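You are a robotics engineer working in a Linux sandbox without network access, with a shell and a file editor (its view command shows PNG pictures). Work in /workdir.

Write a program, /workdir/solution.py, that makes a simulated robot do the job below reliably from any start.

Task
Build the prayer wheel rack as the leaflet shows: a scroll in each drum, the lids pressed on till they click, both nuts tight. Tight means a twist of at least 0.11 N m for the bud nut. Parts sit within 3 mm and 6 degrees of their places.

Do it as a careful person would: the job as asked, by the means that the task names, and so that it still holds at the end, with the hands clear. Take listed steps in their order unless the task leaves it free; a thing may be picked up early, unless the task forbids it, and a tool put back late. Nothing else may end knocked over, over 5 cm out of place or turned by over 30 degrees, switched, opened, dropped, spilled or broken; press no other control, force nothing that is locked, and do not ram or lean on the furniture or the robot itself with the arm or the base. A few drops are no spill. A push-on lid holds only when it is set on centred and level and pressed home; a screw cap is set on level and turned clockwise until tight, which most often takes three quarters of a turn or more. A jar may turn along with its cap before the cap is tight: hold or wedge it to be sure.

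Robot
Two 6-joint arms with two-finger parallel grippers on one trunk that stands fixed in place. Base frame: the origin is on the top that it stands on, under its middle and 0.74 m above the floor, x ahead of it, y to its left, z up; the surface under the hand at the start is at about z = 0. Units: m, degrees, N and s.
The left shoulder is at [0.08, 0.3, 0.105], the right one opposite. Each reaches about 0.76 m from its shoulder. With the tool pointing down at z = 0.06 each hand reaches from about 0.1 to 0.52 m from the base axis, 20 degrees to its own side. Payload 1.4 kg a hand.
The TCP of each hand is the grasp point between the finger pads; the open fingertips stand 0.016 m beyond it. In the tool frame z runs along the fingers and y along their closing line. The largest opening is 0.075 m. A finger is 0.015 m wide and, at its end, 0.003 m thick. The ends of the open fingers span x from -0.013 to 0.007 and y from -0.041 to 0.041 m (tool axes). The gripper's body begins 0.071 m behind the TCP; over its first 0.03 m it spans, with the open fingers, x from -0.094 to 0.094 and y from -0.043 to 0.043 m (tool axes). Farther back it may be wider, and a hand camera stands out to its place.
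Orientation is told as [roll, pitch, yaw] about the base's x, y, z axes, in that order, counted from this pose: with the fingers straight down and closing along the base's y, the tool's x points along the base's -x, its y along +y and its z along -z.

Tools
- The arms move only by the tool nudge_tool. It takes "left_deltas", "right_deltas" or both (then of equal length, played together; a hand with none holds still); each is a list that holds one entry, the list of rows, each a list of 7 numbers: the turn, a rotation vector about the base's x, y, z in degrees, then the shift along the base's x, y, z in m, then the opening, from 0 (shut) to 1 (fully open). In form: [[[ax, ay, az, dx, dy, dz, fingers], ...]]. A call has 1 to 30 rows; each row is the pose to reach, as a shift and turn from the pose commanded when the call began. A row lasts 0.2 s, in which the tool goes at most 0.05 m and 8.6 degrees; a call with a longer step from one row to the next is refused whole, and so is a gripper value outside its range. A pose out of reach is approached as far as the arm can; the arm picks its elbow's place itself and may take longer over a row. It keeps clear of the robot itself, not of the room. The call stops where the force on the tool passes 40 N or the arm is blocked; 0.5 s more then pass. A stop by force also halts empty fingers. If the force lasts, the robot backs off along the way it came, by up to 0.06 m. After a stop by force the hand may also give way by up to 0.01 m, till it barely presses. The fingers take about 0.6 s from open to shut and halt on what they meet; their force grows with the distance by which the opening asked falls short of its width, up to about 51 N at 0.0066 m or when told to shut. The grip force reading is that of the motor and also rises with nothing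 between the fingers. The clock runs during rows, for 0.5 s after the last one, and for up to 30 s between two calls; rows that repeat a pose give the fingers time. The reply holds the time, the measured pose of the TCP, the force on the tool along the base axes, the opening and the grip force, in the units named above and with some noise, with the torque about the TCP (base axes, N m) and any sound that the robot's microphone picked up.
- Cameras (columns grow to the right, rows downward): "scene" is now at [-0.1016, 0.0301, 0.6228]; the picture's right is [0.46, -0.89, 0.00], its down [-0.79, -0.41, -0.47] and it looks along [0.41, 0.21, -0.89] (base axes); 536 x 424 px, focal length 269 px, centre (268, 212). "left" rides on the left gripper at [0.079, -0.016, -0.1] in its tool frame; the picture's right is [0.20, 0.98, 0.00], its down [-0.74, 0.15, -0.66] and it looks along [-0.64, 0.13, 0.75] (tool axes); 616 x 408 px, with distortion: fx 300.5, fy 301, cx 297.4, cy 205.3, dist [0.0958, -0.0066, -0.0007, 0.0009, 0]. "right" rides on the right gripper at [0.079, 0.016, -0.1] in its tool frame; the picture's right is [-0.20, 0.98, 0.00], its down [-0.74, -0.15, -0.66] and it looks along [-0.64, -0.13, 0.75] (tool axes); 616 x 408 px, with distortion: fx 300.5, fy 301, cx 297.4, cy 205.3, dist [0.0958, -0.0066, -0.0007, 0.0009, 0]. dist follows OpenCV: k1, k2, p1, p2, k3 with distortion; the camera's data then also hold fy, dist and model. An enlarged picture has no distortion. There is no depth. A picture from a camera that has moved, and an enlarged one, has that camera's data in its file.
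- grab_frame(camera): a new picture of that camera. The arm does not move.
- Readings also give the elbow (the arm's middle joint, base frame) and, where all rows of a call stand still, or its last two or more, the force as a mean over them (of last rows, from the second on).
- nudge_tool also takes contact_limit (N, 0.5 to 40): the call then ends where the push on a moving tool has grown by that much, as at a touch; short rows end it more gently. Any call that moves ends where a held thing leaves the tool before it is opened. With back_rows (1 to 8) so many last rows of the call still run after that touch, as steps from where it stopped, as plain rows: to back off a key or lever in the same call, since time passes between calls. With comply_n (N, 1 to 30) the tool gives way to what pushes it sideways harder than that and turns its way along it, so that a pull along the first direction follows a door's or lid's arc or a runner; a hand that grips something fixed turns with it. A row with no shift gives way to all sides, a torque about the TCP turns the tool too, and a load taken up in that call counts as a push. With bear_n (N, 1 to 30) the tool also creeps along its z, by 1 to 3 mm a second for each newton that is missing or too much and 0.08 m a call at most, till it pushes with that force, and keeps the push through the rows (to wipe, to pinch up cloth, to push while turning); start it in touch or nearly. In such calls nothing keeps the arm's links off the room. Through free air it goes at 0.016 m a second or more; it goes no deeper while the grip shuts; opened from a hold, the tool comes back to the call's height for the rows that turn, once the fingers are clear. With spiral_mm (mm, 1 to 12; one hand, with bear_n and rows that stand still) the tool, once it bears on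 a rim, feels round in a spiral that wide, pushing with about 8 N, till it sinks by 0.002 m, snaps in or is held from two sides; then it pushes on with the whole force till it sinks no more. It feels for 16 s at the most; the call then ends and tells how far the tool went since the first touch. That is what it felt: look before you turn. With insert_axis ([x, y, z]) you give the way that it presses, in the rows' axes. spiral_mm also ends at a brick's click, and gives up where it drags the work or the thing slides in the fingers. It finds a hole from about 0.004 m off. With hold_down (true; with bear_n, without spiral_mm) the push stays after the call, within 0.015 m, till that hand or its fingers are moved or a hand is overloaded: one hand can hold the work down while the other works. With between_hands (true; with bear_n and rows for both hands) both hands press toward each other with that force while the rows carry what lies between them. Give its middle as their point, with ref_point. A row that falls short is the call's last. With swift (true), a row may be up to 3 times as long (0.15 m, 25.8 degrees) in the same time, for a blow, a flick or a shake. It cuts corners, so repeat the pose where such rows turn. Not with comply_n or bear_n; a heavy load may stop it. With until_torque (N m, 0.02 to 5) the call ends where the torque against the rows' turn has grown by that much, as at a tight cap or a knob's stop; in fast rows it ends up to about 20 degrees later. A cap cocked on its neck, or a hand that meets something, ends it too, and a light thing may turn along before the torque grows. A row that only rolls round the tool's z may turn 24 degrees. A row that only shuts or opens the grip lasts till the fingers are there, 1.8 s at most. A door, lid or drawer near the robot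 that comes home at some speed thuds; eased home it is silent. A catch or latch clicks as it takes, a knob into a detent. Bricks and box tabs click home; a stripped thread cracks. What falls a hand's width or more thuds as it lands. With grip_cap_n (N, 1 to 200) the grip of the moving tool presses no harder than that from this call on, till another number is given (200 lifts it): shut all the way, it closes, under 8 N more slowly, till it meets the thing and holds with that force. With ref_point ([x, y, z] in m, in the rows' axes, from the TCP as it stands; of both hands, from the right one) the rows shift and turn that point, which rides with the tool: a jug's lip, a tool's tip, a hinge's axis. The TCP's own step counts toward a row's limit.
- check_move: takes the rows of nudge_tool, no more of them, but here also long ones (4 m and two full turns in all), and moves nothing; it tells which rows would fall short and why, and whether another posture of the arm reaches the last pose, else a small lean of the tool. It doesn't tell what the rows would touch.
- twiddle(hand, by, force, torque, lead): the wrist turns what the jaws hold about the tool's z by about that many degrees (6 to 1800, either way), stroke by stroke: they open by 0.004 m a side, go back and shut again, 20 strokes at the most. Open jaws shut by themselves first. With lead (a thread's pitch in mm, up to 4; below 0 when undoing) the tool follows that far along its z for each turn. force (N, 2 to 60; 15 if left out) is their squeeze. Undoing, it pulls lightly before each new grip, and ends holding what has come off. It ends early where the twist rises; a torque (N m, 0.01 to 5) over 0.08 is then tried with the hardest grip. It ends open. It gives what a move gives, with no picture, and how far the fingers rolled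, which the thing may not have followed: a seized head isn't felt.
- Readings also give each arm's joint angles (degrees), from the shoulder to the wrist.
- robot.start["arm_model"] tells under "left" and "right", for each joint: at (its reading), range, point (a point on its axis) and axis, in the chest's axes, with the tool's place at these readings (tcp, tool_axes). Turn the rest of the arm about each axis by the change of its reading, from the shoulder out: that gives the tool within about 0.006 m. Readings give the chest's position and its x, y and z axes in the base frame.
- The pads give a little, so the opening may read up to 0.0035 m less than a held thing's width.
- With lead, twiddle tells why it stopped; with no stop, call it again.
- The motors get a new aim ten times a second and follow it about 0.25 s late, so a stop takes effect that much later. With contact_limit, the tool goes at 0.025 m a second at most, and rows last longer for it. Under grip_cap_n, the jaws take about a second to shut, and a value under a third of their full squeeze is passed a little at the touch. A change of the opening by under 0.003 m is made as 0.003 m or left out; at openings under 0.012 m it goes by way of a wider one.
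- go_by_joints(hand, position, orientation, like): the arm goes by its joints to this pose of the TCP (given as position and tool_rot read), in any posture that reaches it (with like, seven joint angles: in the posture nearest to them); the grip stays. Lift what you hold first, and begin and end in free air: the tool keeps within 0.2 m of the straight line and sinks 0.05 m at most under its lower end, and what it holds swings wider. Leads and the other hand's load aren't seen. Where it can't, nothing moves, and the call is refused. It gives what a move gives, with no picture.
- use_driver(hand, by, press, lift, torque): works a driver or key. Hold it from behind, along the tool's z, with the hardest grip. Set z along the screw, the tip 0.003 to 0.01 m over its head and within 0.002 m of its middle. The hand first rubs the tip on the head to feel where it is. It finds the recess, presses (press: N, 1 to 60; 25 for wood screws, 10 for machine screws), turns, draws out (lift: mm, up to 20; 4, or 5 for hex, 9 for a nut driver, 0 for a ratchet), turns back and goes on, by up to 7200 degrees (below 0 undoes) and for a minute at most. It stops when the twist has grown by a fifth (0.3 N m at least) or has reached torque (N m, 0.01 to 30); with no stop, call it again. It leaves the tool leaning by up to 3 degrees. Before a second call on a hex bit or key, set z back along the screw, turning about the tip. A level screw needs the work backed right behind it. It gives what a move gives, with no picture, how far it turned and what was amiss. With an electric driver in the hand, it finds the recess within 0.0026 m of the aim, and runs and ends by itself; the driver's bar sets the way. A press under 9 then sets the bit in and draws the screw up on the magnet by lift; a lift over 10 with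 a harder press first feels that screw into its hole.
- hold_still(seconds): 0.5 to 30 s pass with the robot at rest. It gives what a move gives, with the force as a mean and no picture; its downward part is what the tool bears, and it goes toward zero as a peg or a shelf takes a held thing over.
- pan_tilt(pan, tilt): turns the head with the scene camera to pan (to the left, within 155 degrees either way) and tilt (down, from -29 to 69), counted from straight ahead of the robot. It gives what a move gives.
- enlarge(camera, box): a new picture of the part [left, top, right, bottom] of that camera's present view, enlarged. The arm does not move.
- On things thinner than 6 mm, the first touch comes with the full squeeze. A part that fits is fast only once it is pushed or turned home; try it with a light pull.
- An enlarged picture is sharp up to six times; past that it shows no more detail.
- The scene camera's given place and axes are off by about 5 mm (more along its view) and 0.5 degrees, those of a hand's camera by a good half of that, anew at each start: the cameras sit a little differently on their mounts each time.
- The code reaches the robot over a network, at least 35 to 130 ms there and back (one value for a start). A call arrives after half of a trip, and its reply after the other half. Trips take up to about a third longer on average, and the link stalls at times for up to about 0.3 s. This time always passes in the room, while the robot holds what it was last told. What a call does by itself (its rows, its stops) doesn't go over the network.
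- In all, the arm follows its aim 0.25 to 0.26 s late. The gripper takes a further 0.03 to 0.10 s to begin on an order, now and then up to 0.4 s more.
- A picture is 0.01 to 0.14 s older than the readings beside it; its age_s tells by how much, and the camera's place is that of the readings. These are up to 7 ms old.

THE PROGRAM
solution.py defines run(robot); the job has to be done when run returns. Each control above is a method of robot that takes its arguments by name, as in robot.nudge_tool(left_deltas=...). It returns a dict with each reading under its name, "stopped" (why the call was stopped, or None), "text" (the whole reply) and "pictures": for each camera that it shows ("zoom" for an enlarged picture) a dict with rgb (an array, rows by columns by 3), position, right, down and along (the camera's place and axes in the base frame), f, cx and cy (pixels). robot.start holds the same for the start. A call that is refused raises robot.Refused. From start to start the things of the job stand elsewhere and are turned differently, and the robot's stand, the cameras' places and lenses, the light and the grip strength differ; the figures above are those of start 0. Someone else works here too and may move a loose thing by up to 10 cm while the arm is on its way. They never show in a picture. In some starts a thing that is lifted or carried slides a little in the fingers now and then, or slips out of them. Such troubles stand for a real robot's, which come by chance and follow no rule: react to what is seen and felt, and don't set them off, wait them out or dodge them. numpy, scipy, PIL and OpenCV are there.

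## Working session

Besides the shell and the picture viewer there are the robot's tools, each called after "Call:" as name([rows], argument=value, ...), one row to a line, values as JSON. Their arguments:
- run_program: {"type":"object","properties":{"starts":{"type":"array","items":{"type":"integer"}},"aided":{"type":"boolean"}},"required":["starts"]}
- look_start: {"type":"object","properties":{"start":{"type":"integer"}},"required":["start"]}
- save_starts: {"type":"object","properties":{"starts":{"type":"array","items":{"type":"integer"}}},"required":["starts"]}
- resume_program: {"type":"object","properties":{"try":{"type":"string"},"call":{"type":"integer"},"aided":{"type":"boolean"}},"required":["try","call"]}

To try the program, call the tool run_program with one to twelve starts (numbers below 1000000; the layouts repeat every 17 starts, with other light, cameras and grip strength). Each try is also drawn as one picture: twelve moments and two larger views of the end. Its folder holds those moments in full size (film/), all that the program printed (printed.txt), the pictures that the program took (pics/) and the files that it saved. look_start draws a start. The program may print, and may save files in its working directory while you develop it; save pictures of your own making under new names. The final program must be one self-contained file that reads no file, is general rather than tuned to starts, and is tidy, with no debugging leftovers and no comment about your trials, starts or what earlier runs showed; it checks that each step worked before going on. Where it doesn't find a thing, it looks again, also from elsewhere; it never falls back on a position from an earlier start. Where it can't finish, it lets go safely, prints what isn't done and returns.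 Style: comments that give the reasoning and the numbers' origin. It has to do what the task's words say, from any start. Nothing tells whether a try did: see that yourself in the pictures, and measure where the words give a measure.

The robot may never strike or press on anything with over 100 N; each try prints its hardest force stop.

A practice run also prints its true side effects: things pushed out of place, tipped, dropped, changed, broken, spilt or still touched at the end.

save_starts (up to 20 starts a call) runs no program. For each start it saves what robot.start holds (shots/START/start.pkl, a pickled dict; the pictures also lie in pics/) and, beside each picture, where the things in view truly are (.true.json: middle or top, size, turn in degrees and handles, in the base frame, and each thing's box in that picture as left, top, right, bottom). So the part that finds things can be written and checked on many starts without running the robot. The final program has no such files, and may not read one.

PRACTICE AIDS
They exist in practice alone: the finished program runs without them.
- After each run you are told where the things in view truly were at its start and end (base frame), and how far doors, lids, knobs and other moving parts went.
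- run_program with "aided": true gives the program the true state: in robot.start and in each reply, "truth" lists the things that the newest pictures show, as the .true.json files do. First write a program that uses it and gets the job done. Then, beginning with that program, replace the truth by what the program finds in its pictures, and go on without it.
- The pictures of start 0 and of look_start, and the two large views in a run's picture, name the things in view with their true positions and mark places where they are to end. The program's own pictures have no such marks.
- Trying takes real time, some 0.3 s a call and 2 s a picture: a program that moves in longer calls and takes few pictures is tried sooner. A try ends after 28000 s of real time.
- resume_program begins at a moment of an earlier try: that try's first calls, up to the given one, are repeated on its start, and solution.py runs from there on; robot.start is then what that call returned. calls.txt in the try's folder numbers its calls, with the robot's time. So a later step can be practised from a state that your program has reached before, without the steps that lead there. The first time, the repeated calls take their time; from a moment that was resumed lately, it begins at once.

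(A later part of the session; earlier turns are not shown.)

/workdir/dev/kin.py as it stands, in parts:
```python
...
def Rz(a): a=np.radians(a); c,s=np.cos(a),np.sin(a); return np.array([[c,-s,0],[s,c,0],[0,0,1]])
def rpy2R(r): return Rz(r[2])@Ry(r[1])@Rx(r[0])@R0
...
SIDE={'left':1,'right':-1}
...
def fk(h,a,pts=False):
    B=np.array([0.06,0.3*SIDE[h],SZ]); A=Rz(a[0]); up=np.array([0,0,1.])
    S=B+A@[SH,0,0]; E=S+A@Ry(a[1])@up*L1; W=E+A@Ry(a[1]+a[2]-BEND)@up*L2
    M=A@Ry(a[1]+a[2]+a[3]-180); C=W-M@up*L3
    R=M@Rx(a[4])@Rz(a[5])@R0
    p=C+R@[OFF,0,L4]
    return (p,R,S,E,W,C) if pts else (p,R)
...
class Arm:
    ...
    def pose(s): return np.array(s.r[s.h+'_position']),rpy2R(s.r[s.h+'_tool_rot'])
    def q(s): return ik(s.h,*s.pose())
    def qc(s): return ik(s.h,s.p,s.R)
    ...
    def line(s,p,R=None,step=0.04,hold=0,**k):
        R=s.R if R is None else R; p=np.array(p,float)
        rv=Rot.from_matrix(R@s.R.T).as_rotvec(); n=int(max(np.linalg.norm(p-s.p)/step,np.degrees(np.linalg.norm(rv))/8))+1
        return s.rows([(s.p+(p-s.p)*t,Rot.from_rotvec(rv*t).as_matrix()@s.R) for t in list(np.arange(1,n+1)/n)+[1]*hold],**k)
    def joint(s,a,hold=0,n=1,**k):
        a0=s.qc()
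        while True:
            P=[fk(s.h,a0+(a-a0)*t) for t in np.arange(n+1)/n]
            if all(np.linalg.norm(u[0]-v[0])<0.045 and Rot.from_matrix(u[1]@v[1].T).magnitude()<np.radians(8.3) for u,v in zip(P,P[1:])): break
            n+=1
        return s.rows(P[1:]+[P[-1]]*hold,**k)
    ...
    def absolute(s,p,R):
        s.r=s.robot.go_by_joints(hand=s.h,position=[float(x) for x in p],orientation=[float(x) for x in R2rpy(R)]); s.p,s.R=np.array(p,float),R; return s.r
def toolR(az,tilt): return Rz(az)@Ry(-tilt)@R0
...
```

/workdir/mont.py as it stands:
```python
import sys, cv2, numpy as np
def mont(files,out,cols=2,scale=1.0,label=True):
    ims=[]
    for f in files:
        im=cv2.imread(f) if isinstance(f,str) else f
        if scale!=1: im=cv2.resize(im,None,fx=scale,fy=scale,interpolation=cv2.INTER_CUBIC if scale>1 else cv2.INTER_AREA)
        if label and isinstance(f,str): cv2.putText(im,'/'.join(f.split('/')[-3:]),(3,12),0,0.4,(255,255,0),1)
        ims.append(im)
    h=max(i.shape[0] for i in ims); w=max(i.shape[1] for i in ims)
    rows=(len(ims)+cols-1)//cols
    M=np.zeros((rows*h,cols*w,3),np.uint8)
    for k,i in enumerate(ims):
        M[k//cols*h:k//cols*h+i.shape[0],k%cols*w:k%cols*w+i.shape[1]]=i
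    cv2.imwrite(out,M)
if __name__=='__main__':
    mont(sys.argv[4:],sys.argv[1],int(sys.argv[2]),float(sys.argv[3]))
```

View /tmp/m.png

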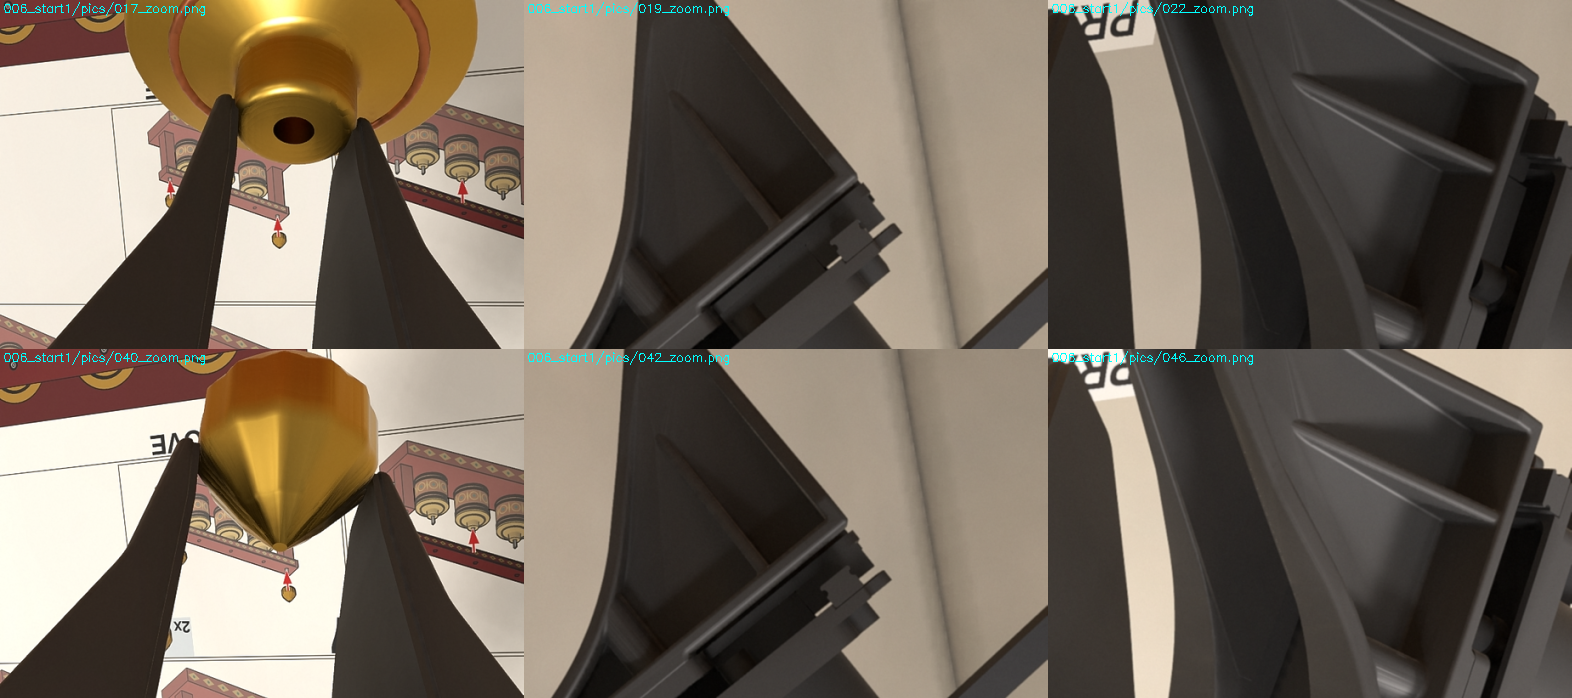

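```bash
cd /workdir; P=runs/006_start1/pics; python3 mont.py /tmp/m.png 3 0.85 $P/018_right.png $P/021_right.png $P/041_right.png $P/010_left.png $P/015_left.png $P/058_left.png; cat $P/018_right.json
```

```text
{"position": [0.1162, -0.1816, 0.2887], "right": [-0.7512, 0.6428, 0.1505], "down": [0.1389, -0.0688, 0.9879], "along": [0.6453, 0.763, -0.0375], "f": 300.5, "cx": 297.4, "cy": 205.3, "fy": 301.0, "dist": [0.0958, -0.0066, -0.0007, 0.0009, 0], "model": "radial", "age_s": 0.026}
```

View /tmp/m.png

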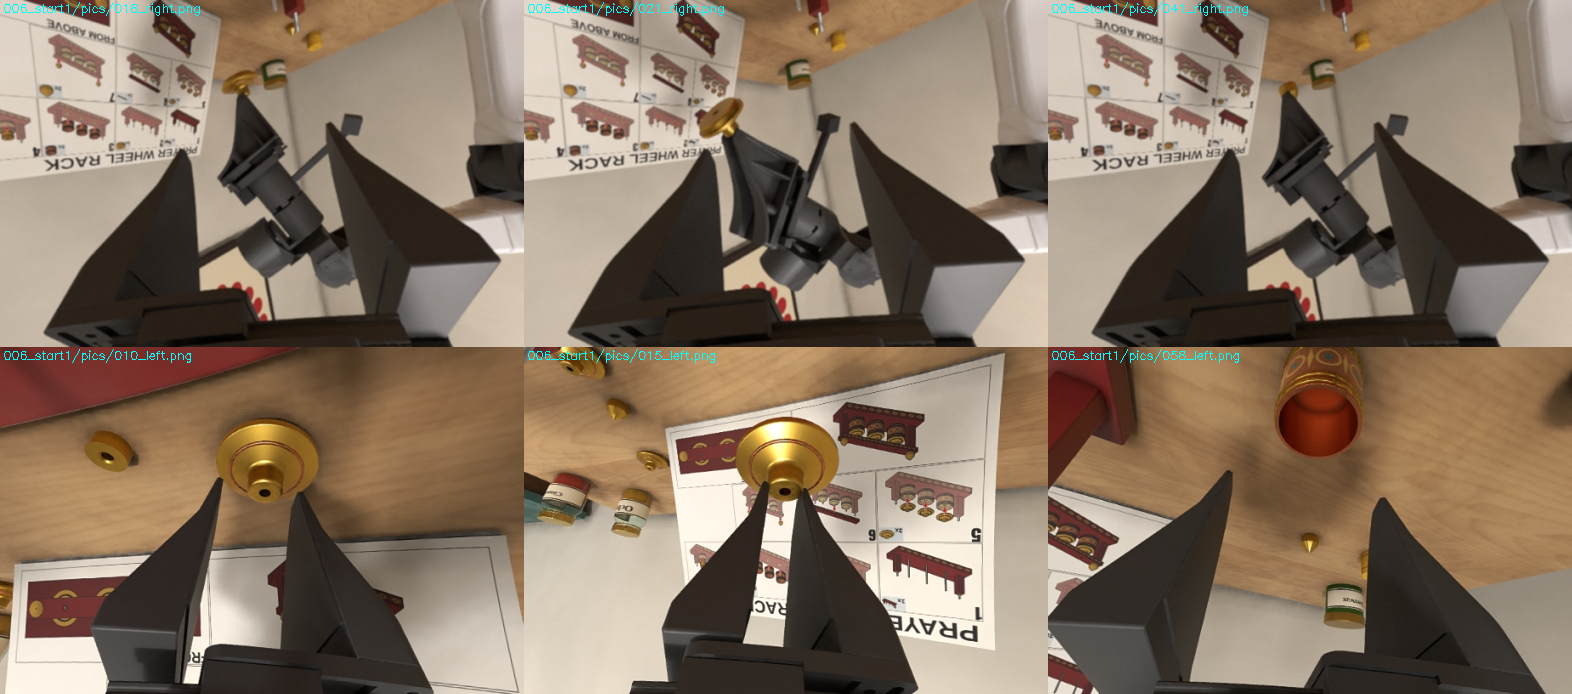

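```bash
cd /workdir; cat > solution.py <<'EOF'
import sys; sys.path.insert(0,'/workdir/dev')
from kin import *
import pickle, time
def run(robot):
    LOG=[]; FR=[]; rng=np.random.default_rng(1)
    st=[t for t in robot.start['truth'] if t['name']=='wheel stand'][0]; c=np.array(st['centre']); c[2]=0.05
    arms={h:Arm(robot,h) for h in SIDE}
    for h,A in arms.items(): A.line([0.28,0.3*SIDE[h],0.2],toolR(0,20))
    for h,A in arms.items():
        home=A.qc(); n=0; Q=[]
        while len(Q)<26:
            a=np.array([rng.uniform(-100,100),rng.uniform(-50,40),rng.uniform(50,130),rng.uniform(30,85),rng.uniform(-35,35),rng.uniform(-100,100)])
            p,R=fk(h,a); cam=p+R@[0.079,-0.016*SIDE[h],-0.1]; al=R@[-0.64,0.13*SIDE[h],0.75]; d=c-cam
            if p[2]<0.195 or cam[2]<0.2 or p[0]>0.38 or cam[0]>0.38 or cam[0]<0.1 or abs(p[1]*SIDE[h])>0.5 or p[1]*SIDE[h]<-0.08 or R[2,2]>-0.7: continue
            if np.hypot(cam[0]-0.06,cam[1]-0.3*SIDE[h])<0.1: continue
            aim=R@[-0.4,0.1*SIDE[h],0.91]
            if d@aim/np.linalg.norm(d)<0.93 or np.linalg.norm(d)>0.36: continue
            Q.append(a)
        Q.sort(key=lambda a:a[5])
        for a in Q:
            A.joint(a,hold=1)
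            if np.abs(A.q()-a).max()>4: print('short',np.round(a),A.r['text'][-300:]); A.absolute(*A.pose())
            r=robot.grab_frame(camera=h); LOG.append((h,A.qc(),A.r,r))
        A.joint(home,hold=1)
        if h=='left':
            A.absolute(*fk(h,home))
            for j in range(6):
                for s in [1]*10+[-1]*16+[1]*6:
                    a=A.qc(); a[j]+=s*0.3; A.joint(a); FR.append((j,a,A.q(),A.r))
    pickle.dump((robot.start,LOG,FR),open('log.pkl','wb'))
EOF
```

```text
(no output)
```

Call:
run_program(starts=[1,11], aided=true)

```text
start 1: the program ran to its end; ended at 272 s after 301 calls; force stops 0; side effects: none; picture: runs/007_start1/film.png
truly, at the start (base frame, m): wheel stand middle [0.276, 0.07, 0.066], turned -90.0 degrees; wheel drum middle [0.201, 0.335, 0.024], turned -49.0 degrees; paper scroll middle [0.401, 0.543, 0.019], turned 147.0 degrees; bearing bush middle [0.118, 0.113, 0.005], turned 10.0 degrees; wheel drum middle [0.11, 0.483, 0.024], turned 135.0 degrees; paper scroll middle [0.273, -0.276, 0.019], turned 119.0 degrees; bearing bush middle [0.126, -0.015, 0.005], turned -129.0 degrees; wheel drum middle [0.198, -0.161, 0.024], turned 4.0 degrees; paper scroll middle [0.202, -0.349, 0.019], turned 65.0 degrees; top rail middle [0.195, 0.059, 0.008], turned -89.0 degrees; drum lid middle [0.375, 0.128, 0.013], turned -180.0 degrees; drum lid middle [0.334, -0.166, 0.013], turned -34.0 degrees; drum lid middle [0.517, -0.254, 0.013], turned -170.0 degrees; bud nut middle [0.408, 0.439, 0.014], turned -23.0 degrees; bud nut middle [0.403, -0.193, 0.014], turned -98.0 degrees; lid middle [0.545, -0.53, 0.104], turned -90.0 degrees
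truly, at the end (base frame, m): wheel stand middle [0.276, 0.07, 0.066], turned -90.0 degrees; bearing bush middle [0.35, 0.047, 0.005], turned -91.0 degrees; wheel drum middle [0.201, 0.335, 0.024], turned -49.0 degrees; paper scroll middle [0.401, 0.543, 0.019], turned 147.0 degrees; bearing bush middle [0.118, 0.113, 0.005], turned 10.0 degrees; paper scroll middle [0.273, -0.276, 0.019], turned 119.0 degrees; bearing bush middle [0.126, -0.015, 0.005], turned -129.0 degrees; wheel drum middle [0.198, -0.161, 0.024], turned 4.0 degrees; paper scroll middle [0.202, -0.349, 0.019], turned 65.0 degrees; top rail middle [0.195, 0.059, 0.008], turned -89.0 degrees; drum lid middle [0.375, 0.128, 0.013], turned -180.0 degrees; drum lid middle [0.334, -0.166, 0.013], turned -34.0 degrees; drum lid middle [0.517, -0.254, 0.013], turned -170.0 degrees; bud nut middle [0.408, 0.439, 0.014], turned -23.0 degrees; bud nut middle [0.403, -0.193, 0.014], turned -98.0 degrees; lid middle [0.545, -0.53, 0.104], turned -90.0 degrees

start 11: the program ran to its end; ended at 251 s after 301 calls; force stops 0; side effects: none; picture: runs/007_start11/film.png
truly, at the start (base frame, m): wheel stand middle [0.29, -0.03, 0.066], turned -90.0 degrees; bearing bush middle [0.138, -0.041, 0.005], turned 87.0 degrees; wheel drum middle [0.327, 0.433, 0.024], turned 73.0 degrees; paper scroll middle [0.44, 0.256, 0.019], turned -9.0 degrees; bearing bush middle [0.374, 0.252, 0.005], turned -121.0 degrees; wheel drum middle [0.44, 0.34, 0.024], turned 12.0 degrees; bearing bush middle [0.452, -0.217, 0.005], turned -11.0 degrees; wheel drum middle [0.277, -0.295, 0.024], turned 32.0 degrees; paper scroll middle [0.127, -0.13, 0.019], turned 175.0 degrees; top rail middle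 [0.197, -0.03, 0.008], turned -90.0 degrees; drum lid middle [0.41, 0.101, 0.013], turned 17.0 degrees; drum lid middle [0.089, -0.522, 0.013], turned 8.0 degrees; drum lid middle [0.444, -0.346, 0.013], turned -48.0 degrees; bud nut middle [0.302, 0.167, 0.014], turned 98.0 degrees; bud nut middle [0.414, -0.469, 0.014], turned 125.0 degrees; lid middle [0.585, 0.51, 0.065], turned -90.0 degrees
truly, at the end (base frame, m): wheel stand middle [0.29, -0.03, 0.066], turned -90.0 degrees; bearing bush middle [0.138, -0.041, 0.005], turned 87.0 degrees; wheel drum middle [0.327, 0.433, 0.024], turned 73.0 degrees; paper scroll middle [0.44, 0.256, 0.019], turned -9.0 degrees; bearing bush middle [0.374, 0.252, 0.005], turned -121.0 degrees; wheel drum middle [0.44, 0.34, 0.024], turned 12.0 degrees; paper scroll middle [0.324, -0.543, 0.019], turned -20.0 degrees; bearing bush middle [0.452, -0.217, 0.005], turned -11.0 degrees; wheel drum middle [0.277, -0.295, 0.024], turned 32.0 degrees; paper scroll middle [0.127, -0.13, 0.019], turned 175.0 degrees; top rail middle [0.197, -0.03, 0.008], turned -90.0 degrees; drum lid middle [0.41, 0.101, 0.013], turned 17.0 degrees; drum lid middle [0.444, -0.346, 0.013], turned -48.0 degrees; bud nut middle [0.302, 0.167, 0.014], turned 98.0 degrees; bud nut middle [0.414, -0.469, 0.014], turned 125.0 degrees; leaflet middle [0.603, 0.049, 0.133], turned -86.0 degrees
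```

```bash
cd /workdir; python3 - <<'EOF'
import pickle, numpy as np, cv2
from mont import mont
np.set_printoptions(linewidth=250,precision=2,suppress=True)
for s in (1,11):
    st,LOG,FR=pickle.load(open(f'runs/007_start{s}/log.pkl','rb'))
    for j in range(6):
        F=[f for f in FR if f[0]==j]
        print(s,j,' '.join('%.1f'%(f[1][j]-f[2][j]) for f in F))
    for h in ('left','right'):
        import sys; sys.path.insert(0,'dev'); from kin import *
        E=np.array([l[1]-ik(h,np.array(l[2][h+'_position']),rpy2R(l[2][h+'_tool_rot'])) for l in LOG if l[0]==h])
        Q=np.array([l[1] for l in LOG if l[0]==h]); D=np.sign(np.diff(Q,axis=0)); 
        print(h,'lag*dir mean',(E[1:]*D).mean(0),'sd',(E[1:]*D).std(0),'bias',E.mean(0))
mont([cv2.cvtColor(l[3]['pictures'][l[0]]['rgb'],cv2.COLOR_RGB2BGR) for l in LOG[::4]][:12],'/tmp/m.png',4,0.62)
EOF
```

```text
1 0 0.3 0.3 0.4 0.4 0.2 0.1 0.1 0.1 0.2 0.2 -0.0 -0.1 -0.4 -0.6 -0.6 -0.6 -0.4 -0.4 -0.4 -0.4 -0.6 -0.6 -0.4 -0.3 -0.7 -0.6 -0.3 -0.1 -0.0 0.2 0.4 0.2
1 1 0.5 0.8 0.6 0.7 0.7 0.5 0.8 0.7 0.6 0.9 0.5 0.2 -0.1 -0.4 -0.6 -0.9 -1.0 -0.9 -0.9 -0.9 -0.8 -0.9 -0.9 -1.1 -1.1 -1.1 -0.5 -0.1 0.2 0.5 0.8 0.6
1 2 -0.7 -0.5 -0.2 0.1 0.4 0.7 0.9 1.2 0.8 0.9 0.4 0.1 -0.2 -0.5 -0.7 -1.0 -1.3 -1.3 -1.4 -1.3 -1.1 -1.1 -1.0 -1.2 -1.2 -0.8 -0.6 -0.3 0.0 0.3 0.6 0.9
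1 3 0.9 0.9 1.0 1.0 1.1 1.1 1.0 1.1 1.0 1.0 0.6 0.3 -0.0 -0.3 -0.6 -0.9 -1.0 -1.2 -1.1 -1.1 -1.1 -1.2 -1.1 -1.1 -1.1 -1.1 -0.7 -0.4 -0.1 0.2 0.5 0.7
1 4 0.7 0.7 0.9 0.9 0.8 1.0 1.0 0.9 0.9 1.1 0.8 0.4 0.1 -0.1 -0.3 -0.6 -0.7 -0.9 -1.0 -1.0 -1.0 -1.1 -0.8 -0.9 -1.2 -0.8 -0.4 -0.1 0.1 0.4 0.6 0.9
1 5 0.0 0.3 0.5 0.8 1.1 0.9 1.1 1.0 0.9 1.1 0.8 0.5 0.3 -0.0 -0.3 -0.6 -0.9 -0.8 -1.0 -0.9 -0.9 -0.9 -1.0 -0.9 -0.8 -0.9 -0.6 -0.3 -0.1 0.1 0.4 0.8
left lag*dir mean [0.31 0.48 1.17 1.   1.17 0.92] sd [0.21 0.3  0.29 0.43 0.25 0.31] bias [ 0.03  0.05 -0.07 -0.14  0.13  0.81]
right lag*dir mean [0.25 0.78 1.15 0.95 0.99 0.82] sd [0.15 0.25 0.3  0.5  0.66 0.57] bias [ 0.02 -0.03 -0.27  0.04  0.21  0.73]
11 0 0.3 0.3 0.2 0.3 0.2 0.4 0.5 0.3 0.2 0.3 -0.1 -0.3 -0.4 -0.6 -0.9 -0.8 -0.9 -0.7 -0.8 -0.7 -0.5 -0.3 -0.5 -0.5 -0.5 -0.5 -0.3 -0.1 0.1 0.3 0.5 0.3
11 1 0.4 0.6 0.8 0.3 0.6 0.6 0.7 0.7 0.7 0.5 0.2 -0.0 -0.3 -0.6 -0.9 -0.6 -0.7 -0.6 -0.7 -0.6 -0.9 -0.7 -0.7 -0.8 -0.7 -1.0 -0.6 -0.3 -0.1 0.2 0.5 0.6
11 2 -0.7 -0.4 -0.1 0.2 0.6 0.8 1.0 0.7 1.0 0.7 0.4 0.2 -0.1 -0.4 -0.7 -1.0 -1.2 -1.2 -1.4 -1.4 -1.4 -1.2 -1.0 -1.1 -1.0 -1.2 -0.9 -0.6 -0.3 0.1 0.3 0.6
11 3 0.8 0.7 1.0 1.1 1.1 1.2 1.2 1.1 1.2 1.2 0.7 0.4 0.1 -0.2 -0.5 -0.8 -1.1 -0.9 -1.2 -1.2 -1.1 -1.1 -1.2 -1.0 -0.9 -1.1 -0.8 -0.5 -0.2 0.1 0.4 0.7
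11 4 0.5 0.7 0.5 0.8 0.9 0.7 1.0 0.8 1.0 0.8 0.4 0.1 -0.1 -0.4 -0.7 -0.8 -0.8 -0.8 -0.8 -0.6 -0.9 -0.8 -0.8 -0.8 -0.6 -0.7 -0.3 -0.1 0.2 0.4 0.8 1.1
11 5 0.1 0.4 0.7 1.0 0.8 0.9 0.9 1.1 0.9 0.5 0.2 -0.1 -0.3 -0.6 -0.9 -0.7 -0.7 -1.0 -0.7 -0.9 -0.7 -0.8 -0.9 -1.1 -0.7 -0.9 -0.7 -0.4 -0.1 0.1 0.4 0.7
left lag*dir mean [0.34 0.73 1.04 1.08 1.   0.89] sd [0.25 0.43 0.43 0.47 0.43 0.21] bias [ 0.19 -0.11 -0.03  0.04  0.01  0.81]
right lag*dir mean [0.42 0.42 1.04 0.98 1.01 0.96] sd [0.31 0.25 0.35 0.44 0.51 0.38] bias [ 0.08  0.12 -0.17 -0.22  0.02  0.87]
```

View /tmp/m.png

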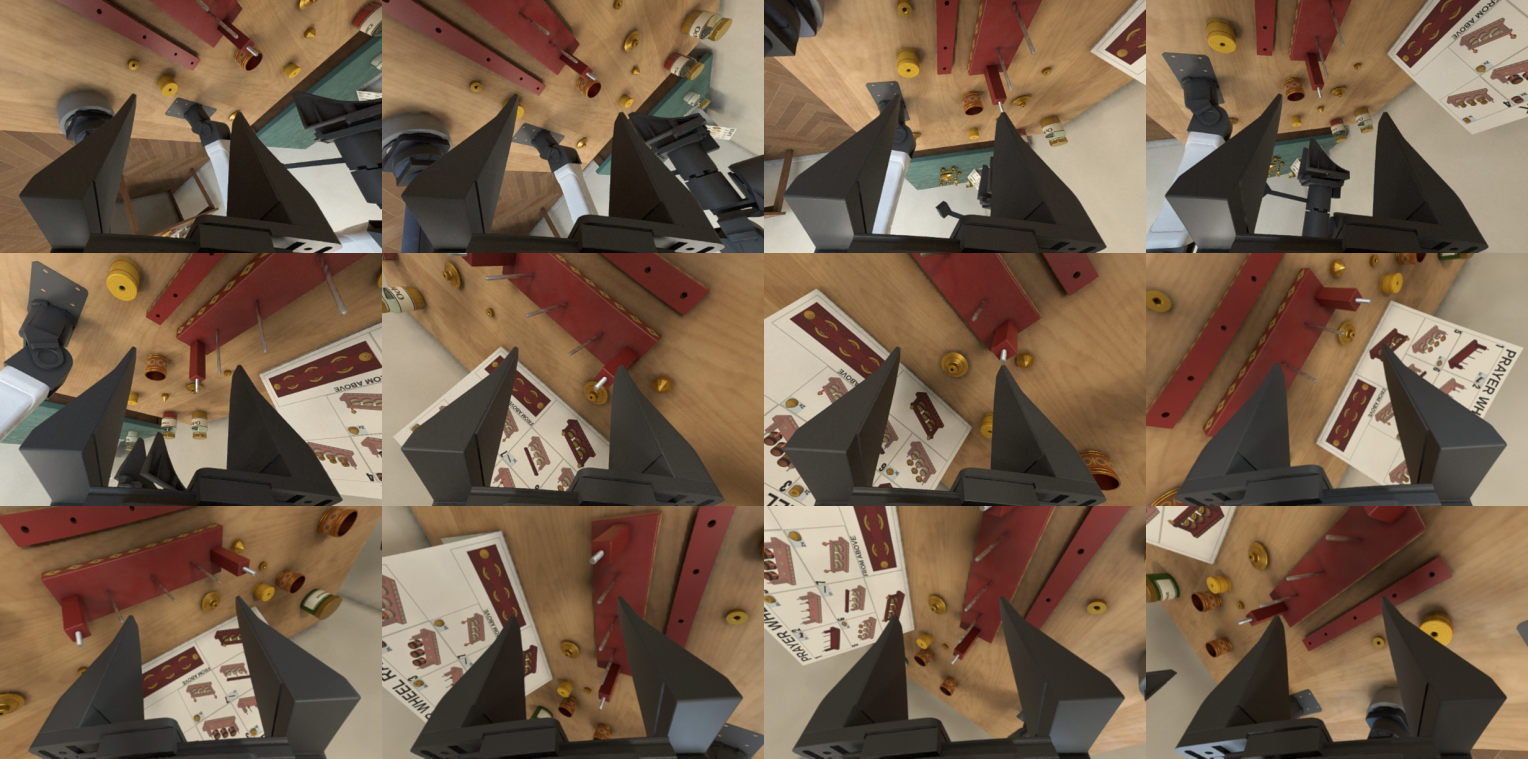

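```bash
cd /workdir; python3 - <<'EOF'
import pickle, numpy as np, cv2
from mont import mont
np.set_printoptions(linewidth=250,precision=2,suppress=True)
def uv(rgb):
    f=cv2.GaussianBlur(rgb.astype(np.float32),(0,0),0.7)+4; L=np.log(f)
    return L[...,0]-L[...,1],L[...,1]-L[...,2]
def wood(rgb):
    u,v=uv(rgb); m=(u>0.12)&(u<0.6)&(v>0.22)&(v<0.8)&(rgb[...,0]>70)
    return np.array([np.median(u[m]),np.median(v[m]),u[m].std(),v[m].std()])
for s in range(17):
    d=pickle.load(open(f'shots/{s}/start.pkl','rb'))
    print(s,*[wood(d['pictures'][c]['rgb']) for c in ('scene','left','right')])
st,LOG,FR=pickle.load(open(f'runs/007_start11/log.pkl','rb'))
print(np.array([wood(l[3]['pictures'][l[0]]['rgb'])[:2] for l in LOG[::4]]).T)
ims=[]
for rgb in [LOG[4][3]['pictures']['left']['rgb'],LOG[32][3]['pictures']['right']['rgb'],pickle.load(open('shots/6/start.pkl','rb'))['pictures']['scene']['rgb']]:
    u,v=uv(rgb); w=wood(rgb)
    ims+=[cv2.cvtColor(rgb,cv2.COLOR_RGB2BGR)]+[cv2.cvtColor(np.clip((x)*200+80,0,255).astype(np.uint8),cv2.COLOR_GRAY2BGR) for x in (u-w[0],v-w[1])]
mont(ims,'/tmp/m.png',3,0.85)
EOF
```

```text
0 [0.27 0.39 0.03 0.06] [0.29 0.41 0.03 0.04] [0.29 0.42 0.04 0.05]
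1 [0.26 0.35 0.03 0.06] [0.26 0.38 0.02 0.04] [0.27 0.37 0.03 0.05]
2 [0.25 0.36 0.03 0.07] [0.31 0.46 0.07 0.09] [0.25 0.41 0.03 0.04]
3 [0.2  0.33 0.04 0.07] [0.25 0.39 0.03 0.06] [0.26 0.38 0.04 0.05]
4 [0.25 0.28 0.04 0.07] [0.28 0.37 0.03 0.04] [0.18 0.29 0.04 0.06]
5 [0.24 0.34 0.03 0.06] [0.28 0.38 0.04 0.06] [0.22 0.37 0.03 0.05]
6 [0.22 0.3  0.04 0.07] [0.21 0.32 0.03 0.06] [0.22 0.34 0.03 0.03]
7 [0.25 0.39 0.04 0.06] [0.22 0.4  0.04 0.05] [0.29 0.43 0.03 0.05]
8 [0.27 0.41 0.05 0.08] [0.29 0.45 0.06 0.09] [0.27 0.39 0.03 0.06]
9 [0.27 0.35 0.03 0.06] [0.22 0.35 0.04 0.05] [0.29 0.41 0.03 0.04]
10 [0.23 0.36 0.04 0.06] [0.22 0.39 0.02 0.03] [0.23 0.38 0.03 0.04]
11 [0.24 0.36 0.04 0.07] [0.29 0.44 0.04 0.05] [0.25 0.4  0.03 0.04]
12 [0.24 0.39 0.04 0.06] [0.23 0.36 0.03 0.04] [0.25 0.41 0.03 0.04]
13 [0.23 0.37 0.04 0.08] [0.33 0.5  0.09 0.13] [0.24 0.45 0.05 0.04]
14 [0.28 0.35 0.03 0.06] [0.22 0.37 0.05 0.06] [0.24 0.36 0.03 0.05]
15 [0.21 0.33 0.04 0.07] [0.24 0.38 0.02 0.03] [0.19 0.33 0.05 0.06]
16 [0.27 0.41 0.05 0.07] [0.36 0.46 0.08 0.1 ] [0.35 0.44 0.03 0.06]
[[0.24 0.24 0.24 0.25 0.26 0.28 0.28 0.27 0.27 0.27 0.26 0.25 0.26]
 [0.33 0.35 0.36 0.38 0.39 0.42 0.42 0.4  0.41 0.4  0.37 0.36 0.39]]
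```

View /tmp/m.png

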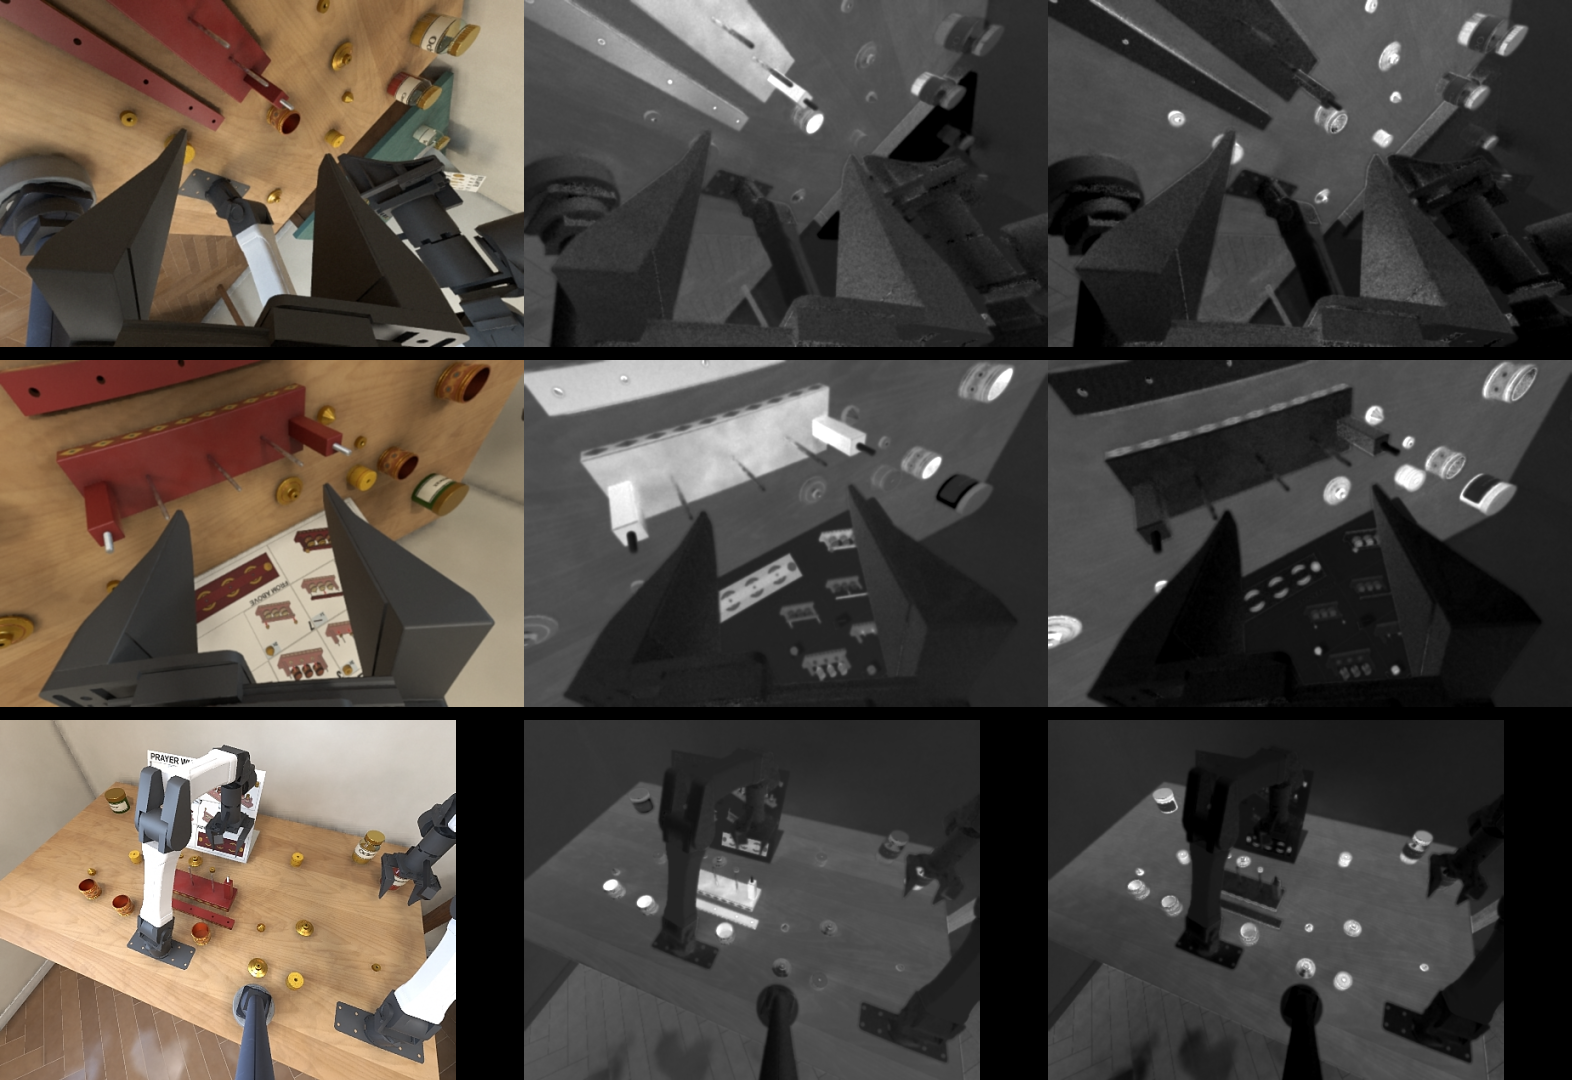

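```bash
cd /workdir; cat > dev/vis.py <<'EOF'
import numpy as np, cv2
from scipy.spatial.transform import Rotation as Rot
UP=np.array([0,0,1.])
def unit(v): return v/np.maximum(np.linalg.norm(v,axis=-1,keepdims=True),1e-12)
def ramp(x,lo,hi): return np.clip((x-lo)/(hi-lo),0,1)
def frame(R=None,t=(0,0,0)):
    T=np.eye(4); T[:3,3]=t
    if R is not None: T[:3,:3]=R
    return T
inv=np.linalg.inv
def apply(T,P): return np.asarray(P)@T[:3,:3].T+T[:3,3]
def step(d): return frame(Rot.from_rotvec(d[:3]).as_matrix(),d[3:])
def gap(T): return np.r_[Rot.from_matrix(T[:3,:3]).as_rotvec(),T[:3,3]]
def adjoint(T):
    R,t=T[:3,:3],T[:3,3]; A=np.zeros((6,6)); A[:3,:3]=A[3:,3:]=R; A[3:,:3]=np.cross(t,R.T).T; return A
class View:
    def __init__(s,pic):
        s.pic=pic; s.rgb=cv2.GaussianBlur(pic['rgb'].astype(np.float32),(0,0),0.6); s.h,s.w=s.rgb.shape[:2]
        s.f=np.array([pic['f'],pic.get('fy',pic['f'])]); s.c=np.array([pic['cx'],pic['cy']])-0.5*0; s.dist=np.array(pic.get('dist',np.zeros(5)),float)
        R=np.array([pic['right'],pic['down'],pic['along']]).T; U,_,V=np.linalg.svd(R); s.T=frame(U@V,pic['position'])
        L=np.log(s.rgb+4); u=L[...,0]-L[...,1]; v=L[...,1]-L[...,2]; s.u,s.v=u,v
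        s.maps={'red':ramp(u,0.36,0.62),'gold':ramp(v,0.55,0.9)}
        s.maps['copper']=np.maximum(s.maps['red']*ramp(v,0.25,0.45),s.maps['gold'])
        s.dark=ramp(s.rgb[...,0]-s.rgb[...,2],34,22)*ramp(s.rgb.max(2),125,105)
        s.maps['dark']=s.dark
    def project(s,P):
        z=np.maximum(P[...,2],1e-3); x=P[...,0]/z; y=P[...,1]/z; k1,k2,p1,p2,_=s.dist
        r2=np.minimum(x*x+y*y,4); k=1+r2*(k1+k2*r2)
        return np.stack([x*k+2*p1*x*y+p2*(r2+2*x*x),y*k+p1*(r2+2*y*y)+2*p2*x*y],-1)*s.f+s.c
    def ray(s,uv):
        K=np.array([[s.f[0],0,s.c[0]],[0,s.f[1],s.c[1]],[0,0,1]])
        xy=cv2.undistortPoints(np.array(uv,float).reshape(-1,1,2),K,s.dist).reshape(-1,2)
        return unit(np.c_[xy,np.ones(len(xy))])
    def inside(s,uv,m=2): return (uv[...,0]>m)&(uv[...,0]<s.w-1-m)&(uv[...,1]>m)&(uv[...,1]<s.h-1-m)
def sample(img,uv):
    sh=uv.shape[:-1]; m=uv.reshape(-1,2).astype(np.float32); n=len(m); w=1024
    m=np.concatenate([m,np.zeros((-n%w,2),np.float32)]).reshape(-1,w,2)
    o=cv2.remap(img,m,None,cv2.INTER_LINEAR,borderMode=cv2.BORDER_REPLICATE)
    return o.reshape(-1,*img.shape[2:])[:n].reshape(*sh,*img.shape[2:])
class Box:
    def __init__(s,c,size,colour='red',bevel=0.001,pitch=0.005): s.c,s.half,s.colour,s.bevel,s.pitch=np.array(c,float),np.array(size)/2,colour,bevel,pitch
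    def outline(s,eye):
        P,M=[],[]; e=eye-s.c; h=s.half-s.bevel
        for k in range(3):
            i,j=(k+1)%3,(k+2)%3; n=max(2,int(round(2*s.half[k]/s.pitch)))
            for a in(-1,1):
                for b in(-1,1):
                    if (e[i]*a>s.half[i])==(e[j]*b>s.half[j]): continue
                    Q=np.zeros((n,3)); Q[:,k]=((np.arange(n)+.5)/n*2-1)*(h[k]-0.001); Q[:,i]=a*h[i]; Q[:,j]=b*h[j]
                    m=unit(np.cross(np.eye(3)[k],Q-e)); m*=np.sign(m[:,i]*a+m[:,j]*b)[:,None]
                    P.append(s.c+Q+s.bevel*m); M.append(m)
        return np.vstack(P),np.vstack(M)
    def hides(s,eye,P,grow=0):
        d=eye-P; d=np.where(np.abs(d)<1e-9,1e-9,d); a=(s.c-s.half-grow-P)/d; b=(s.c+s.half+grow-P)/d
        lo=np.minimum(a,b).max(1); hi=np.maximum(a,b).min(1)
        return (hi>lo)&(hi>0)&(lo<1)
class Turned:
    """convex body of revolution: profile rows (r,z) from bottom to top"""
    def __init__(s,c,prof,colour,pitch=0.003,creases=()): s.c,s.prof,s.colour,s.pitch,s.creases=np.array(c,float),np.array(prof,float),colour,pitch,creases
    def outline(s,eye):
        e=eye-s.c; r,z=s.prof.T; rho=np.hypot(*e[:2]); az=np.arctan2(e[1],e[0])
        n=unit(np.c_[np.diff(z),-np.diff(r)]); n=np.vstack([[0,-1],n,[0,1]]); r0=np.r_[r[0],r]; z0=np.r_[z[0],z]
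        # face k is seen where cos(angle from the eye's side) exceeds lim[k]
        lim=(n[:,0]*r0-n[:,1]*(e[2]-z0))/np.maximum(n[:,0]*rho,1e-9); turn=np.arccos(np.clip(lim,-1,1))
        A,Rr,Z,T=[],[],[],[]
        for k in range(len(r)):
            lo,hi=sorted(turn[k:k+2]); cnt=int(round((hi-lo)*max(r[k],0.008)/s.pitch))
            if r[k]<1e-4: continue
            for sg in(-1,1):
                a=az+sg*(lo+(hi-lo)*(np.arange(cnt)+.5)/max(cnt,1)); A.append(a); Rr.append(np.full(cnt,r[k])); Z.append(np.full(cnt,z[k])); T.append(np.c_[-np.sin(a),np.cos(a),0*a])
        for k in range(len(r)-1):
            if abs(lim[k+1])>=1: continue
            cnt=int(round(np.hypot(r[k+1]-r[k],z[k+1]-z[k])/s.pitch)); t=(np.arange(cnt)+.5)/max(cnt,1); dr,dz=s.prof[k+1]-s.prof[k]
            for sg in(-1,1):
                a=np.full(cnt,az+sg*turn[k+1]); A.append(a); Rr.append(r[k]+dr*t); Z.append(z[k]+dz*t); T.append(np.c_[dr*np.cos(a),dr*np.sin(a),dz+0*a])
        A,Rr,Z,T=np.concatenate(A),np.concatenate(Rr),np.concatenate(Z),np.vstack(T)
        Q=np.c_[Rr*np.cos(A),Rr*np.sin(A),Z]; m=unit(np.cross(T,Q-e)); m*=np.sign(((Q-[0,0,z.mean()])*m).sum(1))[:,None]
        return s.c+Q,m
    def hides(s,eye,P,grow=0):
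        r=s.prof[:,0].max()+grow; p=P-s.c; d=eye-P; a=(d[:,:2]**2).sum(1)+1e-12; b=(p[:,:2]*d[:,:2]).sum(1); D=b*b-a*((p[:,:2]**2).sum(1)-r*r); q=np.sqrt(np.maximum(D,0))
        dz=np.where(np.abs(d[:,2])<1e-9,1e-9,d[:,2]); z0=(s.prof[0,1]-grow-p[:,2])/dz; z1=(s.prof[-1,1]+grow-p[:,2])/dz
        lo=np.maximum((-b-q)/a,np.minimum(z0,z1)); hi=np.minimum((-b+q)/a,np.maximum(z0,z1))
        return (D>0)&(hi>lo)&(hi>0)&(lo<1)
class Ring:
    def __init__(s,c,r,pitch=0.003,colour='edge',near=False): s.c,s.r,s.pitch,s.colour,s.near=np.array(c,float),r,pitch,colour,near
    def outline(s,eye):
        n=max(12,int(2*np.pi*s.r/s.pitch)); a=np.arange(n)*2*np.pi/n; o=np.c_[np.cos(a),np.sin(a),0*a]; Q=s.c+s.r*o
        m=unit(np.cross(np.cross(UP,o),Q-eye)); m*=np.sign((m*o).sum(1))[:,None]
        k=((eye-Q)*o).sum(1)>0 if s.near else np.ones(n,bool)
        k&=eye[2]>s.c[2]
        return Q[k],m[k]
    def hides(s,eye,P,grow=0): return np.zeros(len(P),bool)
def outline(shapes,eye,others=()):
    P,M,I=[],[],[]
    for i,s in enumerate(shapes):
        if s.colour is None: continue
        p,m=s.outline(eye); P.append(p); M.append(m); I.append(np.full(len(p),i))
    P,M,I=np.vstack(P),np.vstack(M),np.concatenate(I); keep=np.ones(len(P),bool)
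    Q=P+unit(eye-P)*0.0015
    ring=np.array([isinstance(s,Ring) for s in shapes])[I]
    for i,s in enumerate(shapes): keep&=(I==i)|~s.hides(eye,np.where(ring[:,None],Q+UP*0.0006,Q),0.0003)
    for T,ss in others:
        for s in ss: keep&=~s.hides(apply(T,eye),apply(T,P),0.002)
    return P[keep],M[keep],np.array([shapes[i].colour for i in I[keep]])
def pixels(view,T,P,M):
    Pc=apply(T,P); Mc=M@T[:3,:3].T; uv=view.project(Pc); e=1e-5
    t=unit(view.project(Pc+e*np.cross(Mc,unit(Pc)))-uv); n=np.c_[t[:,1],-t[:,0]]
    g=((view.project(Pc+e*Mc)-uv)*n).sum(1)/e; n*=np.sign(g)[:,None]
    return uv,n,np.abs(g),(Pc[:,2]>0.02)&view.inside(uv)
def search(view,shapes,T,cov,others=(),rounds=6,count=400):
    """annealed random search; T maps model to camera; cov is that of a step in model axes"""
    rng=np.random.default_rng(0); root=np.linalg.cholesky(cov); X=np.zeros((1,6)); spread=1.0; best=np.zeros(6)
    colour=shapes[0].colour; img=view.maps[colour]
    for it in range(rounds):
        Tb=T@step(root@best); P,M,C=outline([s for s in shapes],inv(Tb)[:3,3],others); k=C==colour; P,M=P[k],M[k]
        k=slice(None,None,max(1,len(P)//120)); P,M=P[k],M[k]
        uv,n,g,ok=pixels(view,Tb,P,M)
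        if ok.sum()<3: ok[:]=True
        J=np.c_[np.cross(P,M),M]*g[:,None]; sd=np.sqrt(np.median(((J@root)[ok]**2).sum(1)))*spread
        size=np.ptp(uv[ok],axis=0).min(); s=float(np.clip(0.3*sd,1.0,max(1.0,0.2*size))); B=cv2.GaussianBlur(img,(0,0),s*0.7)
        X=np.vstack([X,X[rng.integers(len(X),size=count)]+rng.normal(size=(count,6))*spread])
        D=X@root.T; Rm=T[:3,:3]@Rot.from_rotvec(D[:,:3]).as_matrix(); t=D[:,3:]@T[:3,:3].T+T[:3,3]
        U=view.project(P@Rm.transpose(0,2,1)+t[:,None]); w=view.inside(U,0)
        sc=((sample(B,U-1.3*s*n)-sample(B,U+1.3*s*n))*w).sum(1)/max(ok.sum(),0.3*len(P))-0.004*(X**2).sum(1)
        o=np.argsort(-sc); X=X[o[:count//20 if it<rounds//2 else count//60]]; best=X[0]; spread*=0.5
    return T@step(root@best),sc[o[0]]
def edges(view,T,P,M,C,reach):
    uv,n,g,ok=pixels(view,T,P,M); P,M,C,uv,n,g=P[ok],M[ok],C[ok],uv[ok],n[ok],g[ok]
    d=np.arange(-reach-3,reach+3.01,0.5); t=np.c_[-n[:,1],n[:,0]]; line=uv[:,None]+d[None,:,None]*n[:,None]
    prof=sum(sample(view.rgb,line+k*t[:,None]) for k in(-1.2,0,1.2))/3
    G=np.linalg.norm(prof[:,8:-4]-prof[:,4:-8],axis=2); lum=prof.mean(2)+25; c=G/np.sqrt(lum[:,10:-2]*lum[:,2:-10])
    gate=np.full(G.shape,1.0)
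    for name in set(C):
        k=C==name
        if name in view.maps:
            m=sample(view.maps[name],line[k]); gate[k]=0.25*m[:,1:-11]+0.75*np.clip(m[:,1:-11]-m[:,11:-1],-0.3,1)
        elif name=='steel':
            m=sample(view.u+view.v,line[k]); gate[k]=ramp(m[:,10:-2]-m[:,2:-10],-0.02,0.12)
    dk=sample(view.dark,line); shade=np.maximum(dk[:,:-12],dk[:,12:]); shade[np.isin(C,['dark','edge'])]=0
    shade[C=='steel']=dk[C=='steel',12:]
    S=np.maximum(gate,0)*(1-shade)*(c/(c+0.12))*view.inside(line[:,6:-6],1)
    peak=(G[:,1:-1]>=G[:,:-2])&(G[:,1:-1]>G[:,2:]); off=0.25*(G[:,:-2]-G[:,2:])/np.minimum(G[:,:-2]-2*G[:,1:-1]+G[:,2:],-1e-6)
    S=S[:,1:-1]*peak; D=d[7:-7]+off; top=np.argsort(-S,1)[:,:4]; i=np.arange(len(S))[:,None]
    return P,M,C,g,D[i,top],S[i,top],uv,n,shade[:,shade.shape[1]//2]
def fit(view,shapes,T,cov,others=(),T0=None,reaches=(8,5,3,3),full=False):
    T0=T if T0 is None else T0; W=inv(cov)
    for reach in reaches:
        P,M,C,g,D,S,uv,n,sh=edges(view,T,*outline(shapes,inv(T)[:3,3],others),reach)
        J=np.c_[np.cross(P,M),M]*g[:,None]; x=np.zeros(6); x0=gap(inv(T0)@T); H=W
        if len(P)==0: return T,cov,0,0
        for sig in np.geomspace(reach*0.45,max(0.5,reach*0.15),6):
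            r=D-(J@x)[:,None]; w=S*np.exp(-0.5*(r/sig)**2); w=w/(w.sum(1,keepdims=True)+0.08); wi=w.sum(1); tgt=(w*D).sum(1)/np.maximum(wi,1e-9)
            k=wi/(2*sig)**2; H=J.T@(J*k[:,None])+W; x=np.linalg.solve(H,J.T@(k*tgt)-W@x0)
        T=T@step(x)
    share=wi.sum()/max((1-sh).sum(),1)
    if full: return T,inv(H),share,wi.sum(),dict(P=P,M=M,C=C,J=J,res=tgt-J@x,w=wi,uv=uv+n*tgt[:,None],n=n)
    return T,inv(H),share,wi.sum()
def draw(view,shapes,T,others=(),k=2,im=None,col=(0,255,0)):
    if im is None: im=cv2.resize(cv2.cvtColor(view.pic['rgb'],cv2.COLOR_RGB2BGR),None,fx=k,fy=k,interpolation=cv2.INTER_CUBIC)
    P,M,C=outline(shapes,inv(T)[:3,3],others); uv,n,g,ok=pixels(view,T,P,M)
    for p in uv[ok]: cv2.circle(im,tuple(int(x) for x in np.round(((p+.5)*k-.5)*8)),6,col,-1,cv2.LINE_AA,3)
    return im
def stand_shapes(hb=20,px=128,pa=22,pb=26,hp=110,sx=76,sr=2.5,hs=122,tr=3,ht=132,L=290,Wd=84):
    m=1e-3; S=[Box([0,0,hb*m/2],[L*m,Wd*m,hb*m])]
    for k in(-1,1):
        S.append(Box([k*px*m,0,(hb+hp)*m/2],[pa*m,pb*m,(hp-hb)*m])); S.append(Turned([k*px*m,0,0],np.array([[tr,hp],[tr,ht-1],[tr-1,ht]])*m,'steel'))
    for k in(-1,0,1): S.append(Turned([k*sx*m,0,0],np.array([[sr,hb],[sr,hs-sr],[sr*.87,hs-sr*.5],[sr*.5,hs-.13*sr],[0.1,hs]])*m,'steel',0.004))
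    return S
def camcov(T,rot,pos):
    A=adjoint(inv(T)); return A@np.diag([np.radians(rot)**2]*3+[pos**2]*3)@A.T
EOF
cat > dev/t1.py <<'EOF'
import sys; sys.path[:0]=['/workdir/dev','/workdir']
from kin import *; from vis import *; import pickle,time; from mont import mont
np.set_printoptions(linewidth=250,precision=2,suppress=True)
S=stand_shapes(); ims=[]
for s in (1,):
    st,LOG,FR=pickle.load(open(f'runs/007_start{s}/log.pkl','rb'))
    t=[t for t in st['truth'] if t['name']=='wheel stand'][0]; W=frame(Rz(t['yaw']),[*t['centre'][:2],0])
    for i,l in list(enumerate(LOG))[::6]:
        t0=time.time(); v=View(l[3]['pictures'][l[0]]); T0=inv(v.T)@W; cov=camcov(T0,4,0.01)
        T,sc=search(v,S,T0,cov); T,c,share,n=fit(v,S,T,cov,T0=T0)
        e=W@inv(T)@inv(v.T); print(i,l[0],round(sc,2),round(share,2),int(n),np.degrees(gap(e)[:3]),((W@inv(T))[:3,3]-v.T[:3,3])*1e3,round(time.time()-t0,2))
        ims.append(draw(v,S,T,k=1))
mont(ims,'/tmp/m.png',3,0.85)
EOF
python3 dev/t1.py
```

```text
0 left 0.51 0.59 231 [1.14 0.57 0.23] [-4.02 -6.86 -8.82] 0.1
6 left 0.39 0.6 164 [1.75 1.18 0.58] [ -1.35  -3.44 -10.39] 0.09
12 left 0.48 0.58 157 [3.71 3.28 1.81] [ -1.09 -14.61  20.24] 0.1
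18 left 0.56 0.58 199 [0.42 2.52 0.15] [11.86 -3.84  2.22] 0.09
24 left 0.27 0.41 87 [ 3.2   0.96 -1.76] [  5.86  -9.58 -10.99] 0.09
30 right 0.31 0.43 169 [ 4.41 -1.07 -1.96] [-9.53  9.29  6.08] 0.1
36 right 0.44 0.39 150 [ 3.16 -2.67 -2.12] [-25.08   4.49  15.78] 0.09
42 right 0.48 0.61 171 [ 2.39 -0.44 -2.29] [-23.84  21.61  22.39] 0.09
48 right 0.44 0.54 125 [ 4.58 -3.66 -1.01] [-18.27  11.69   4.02] 0.08
```

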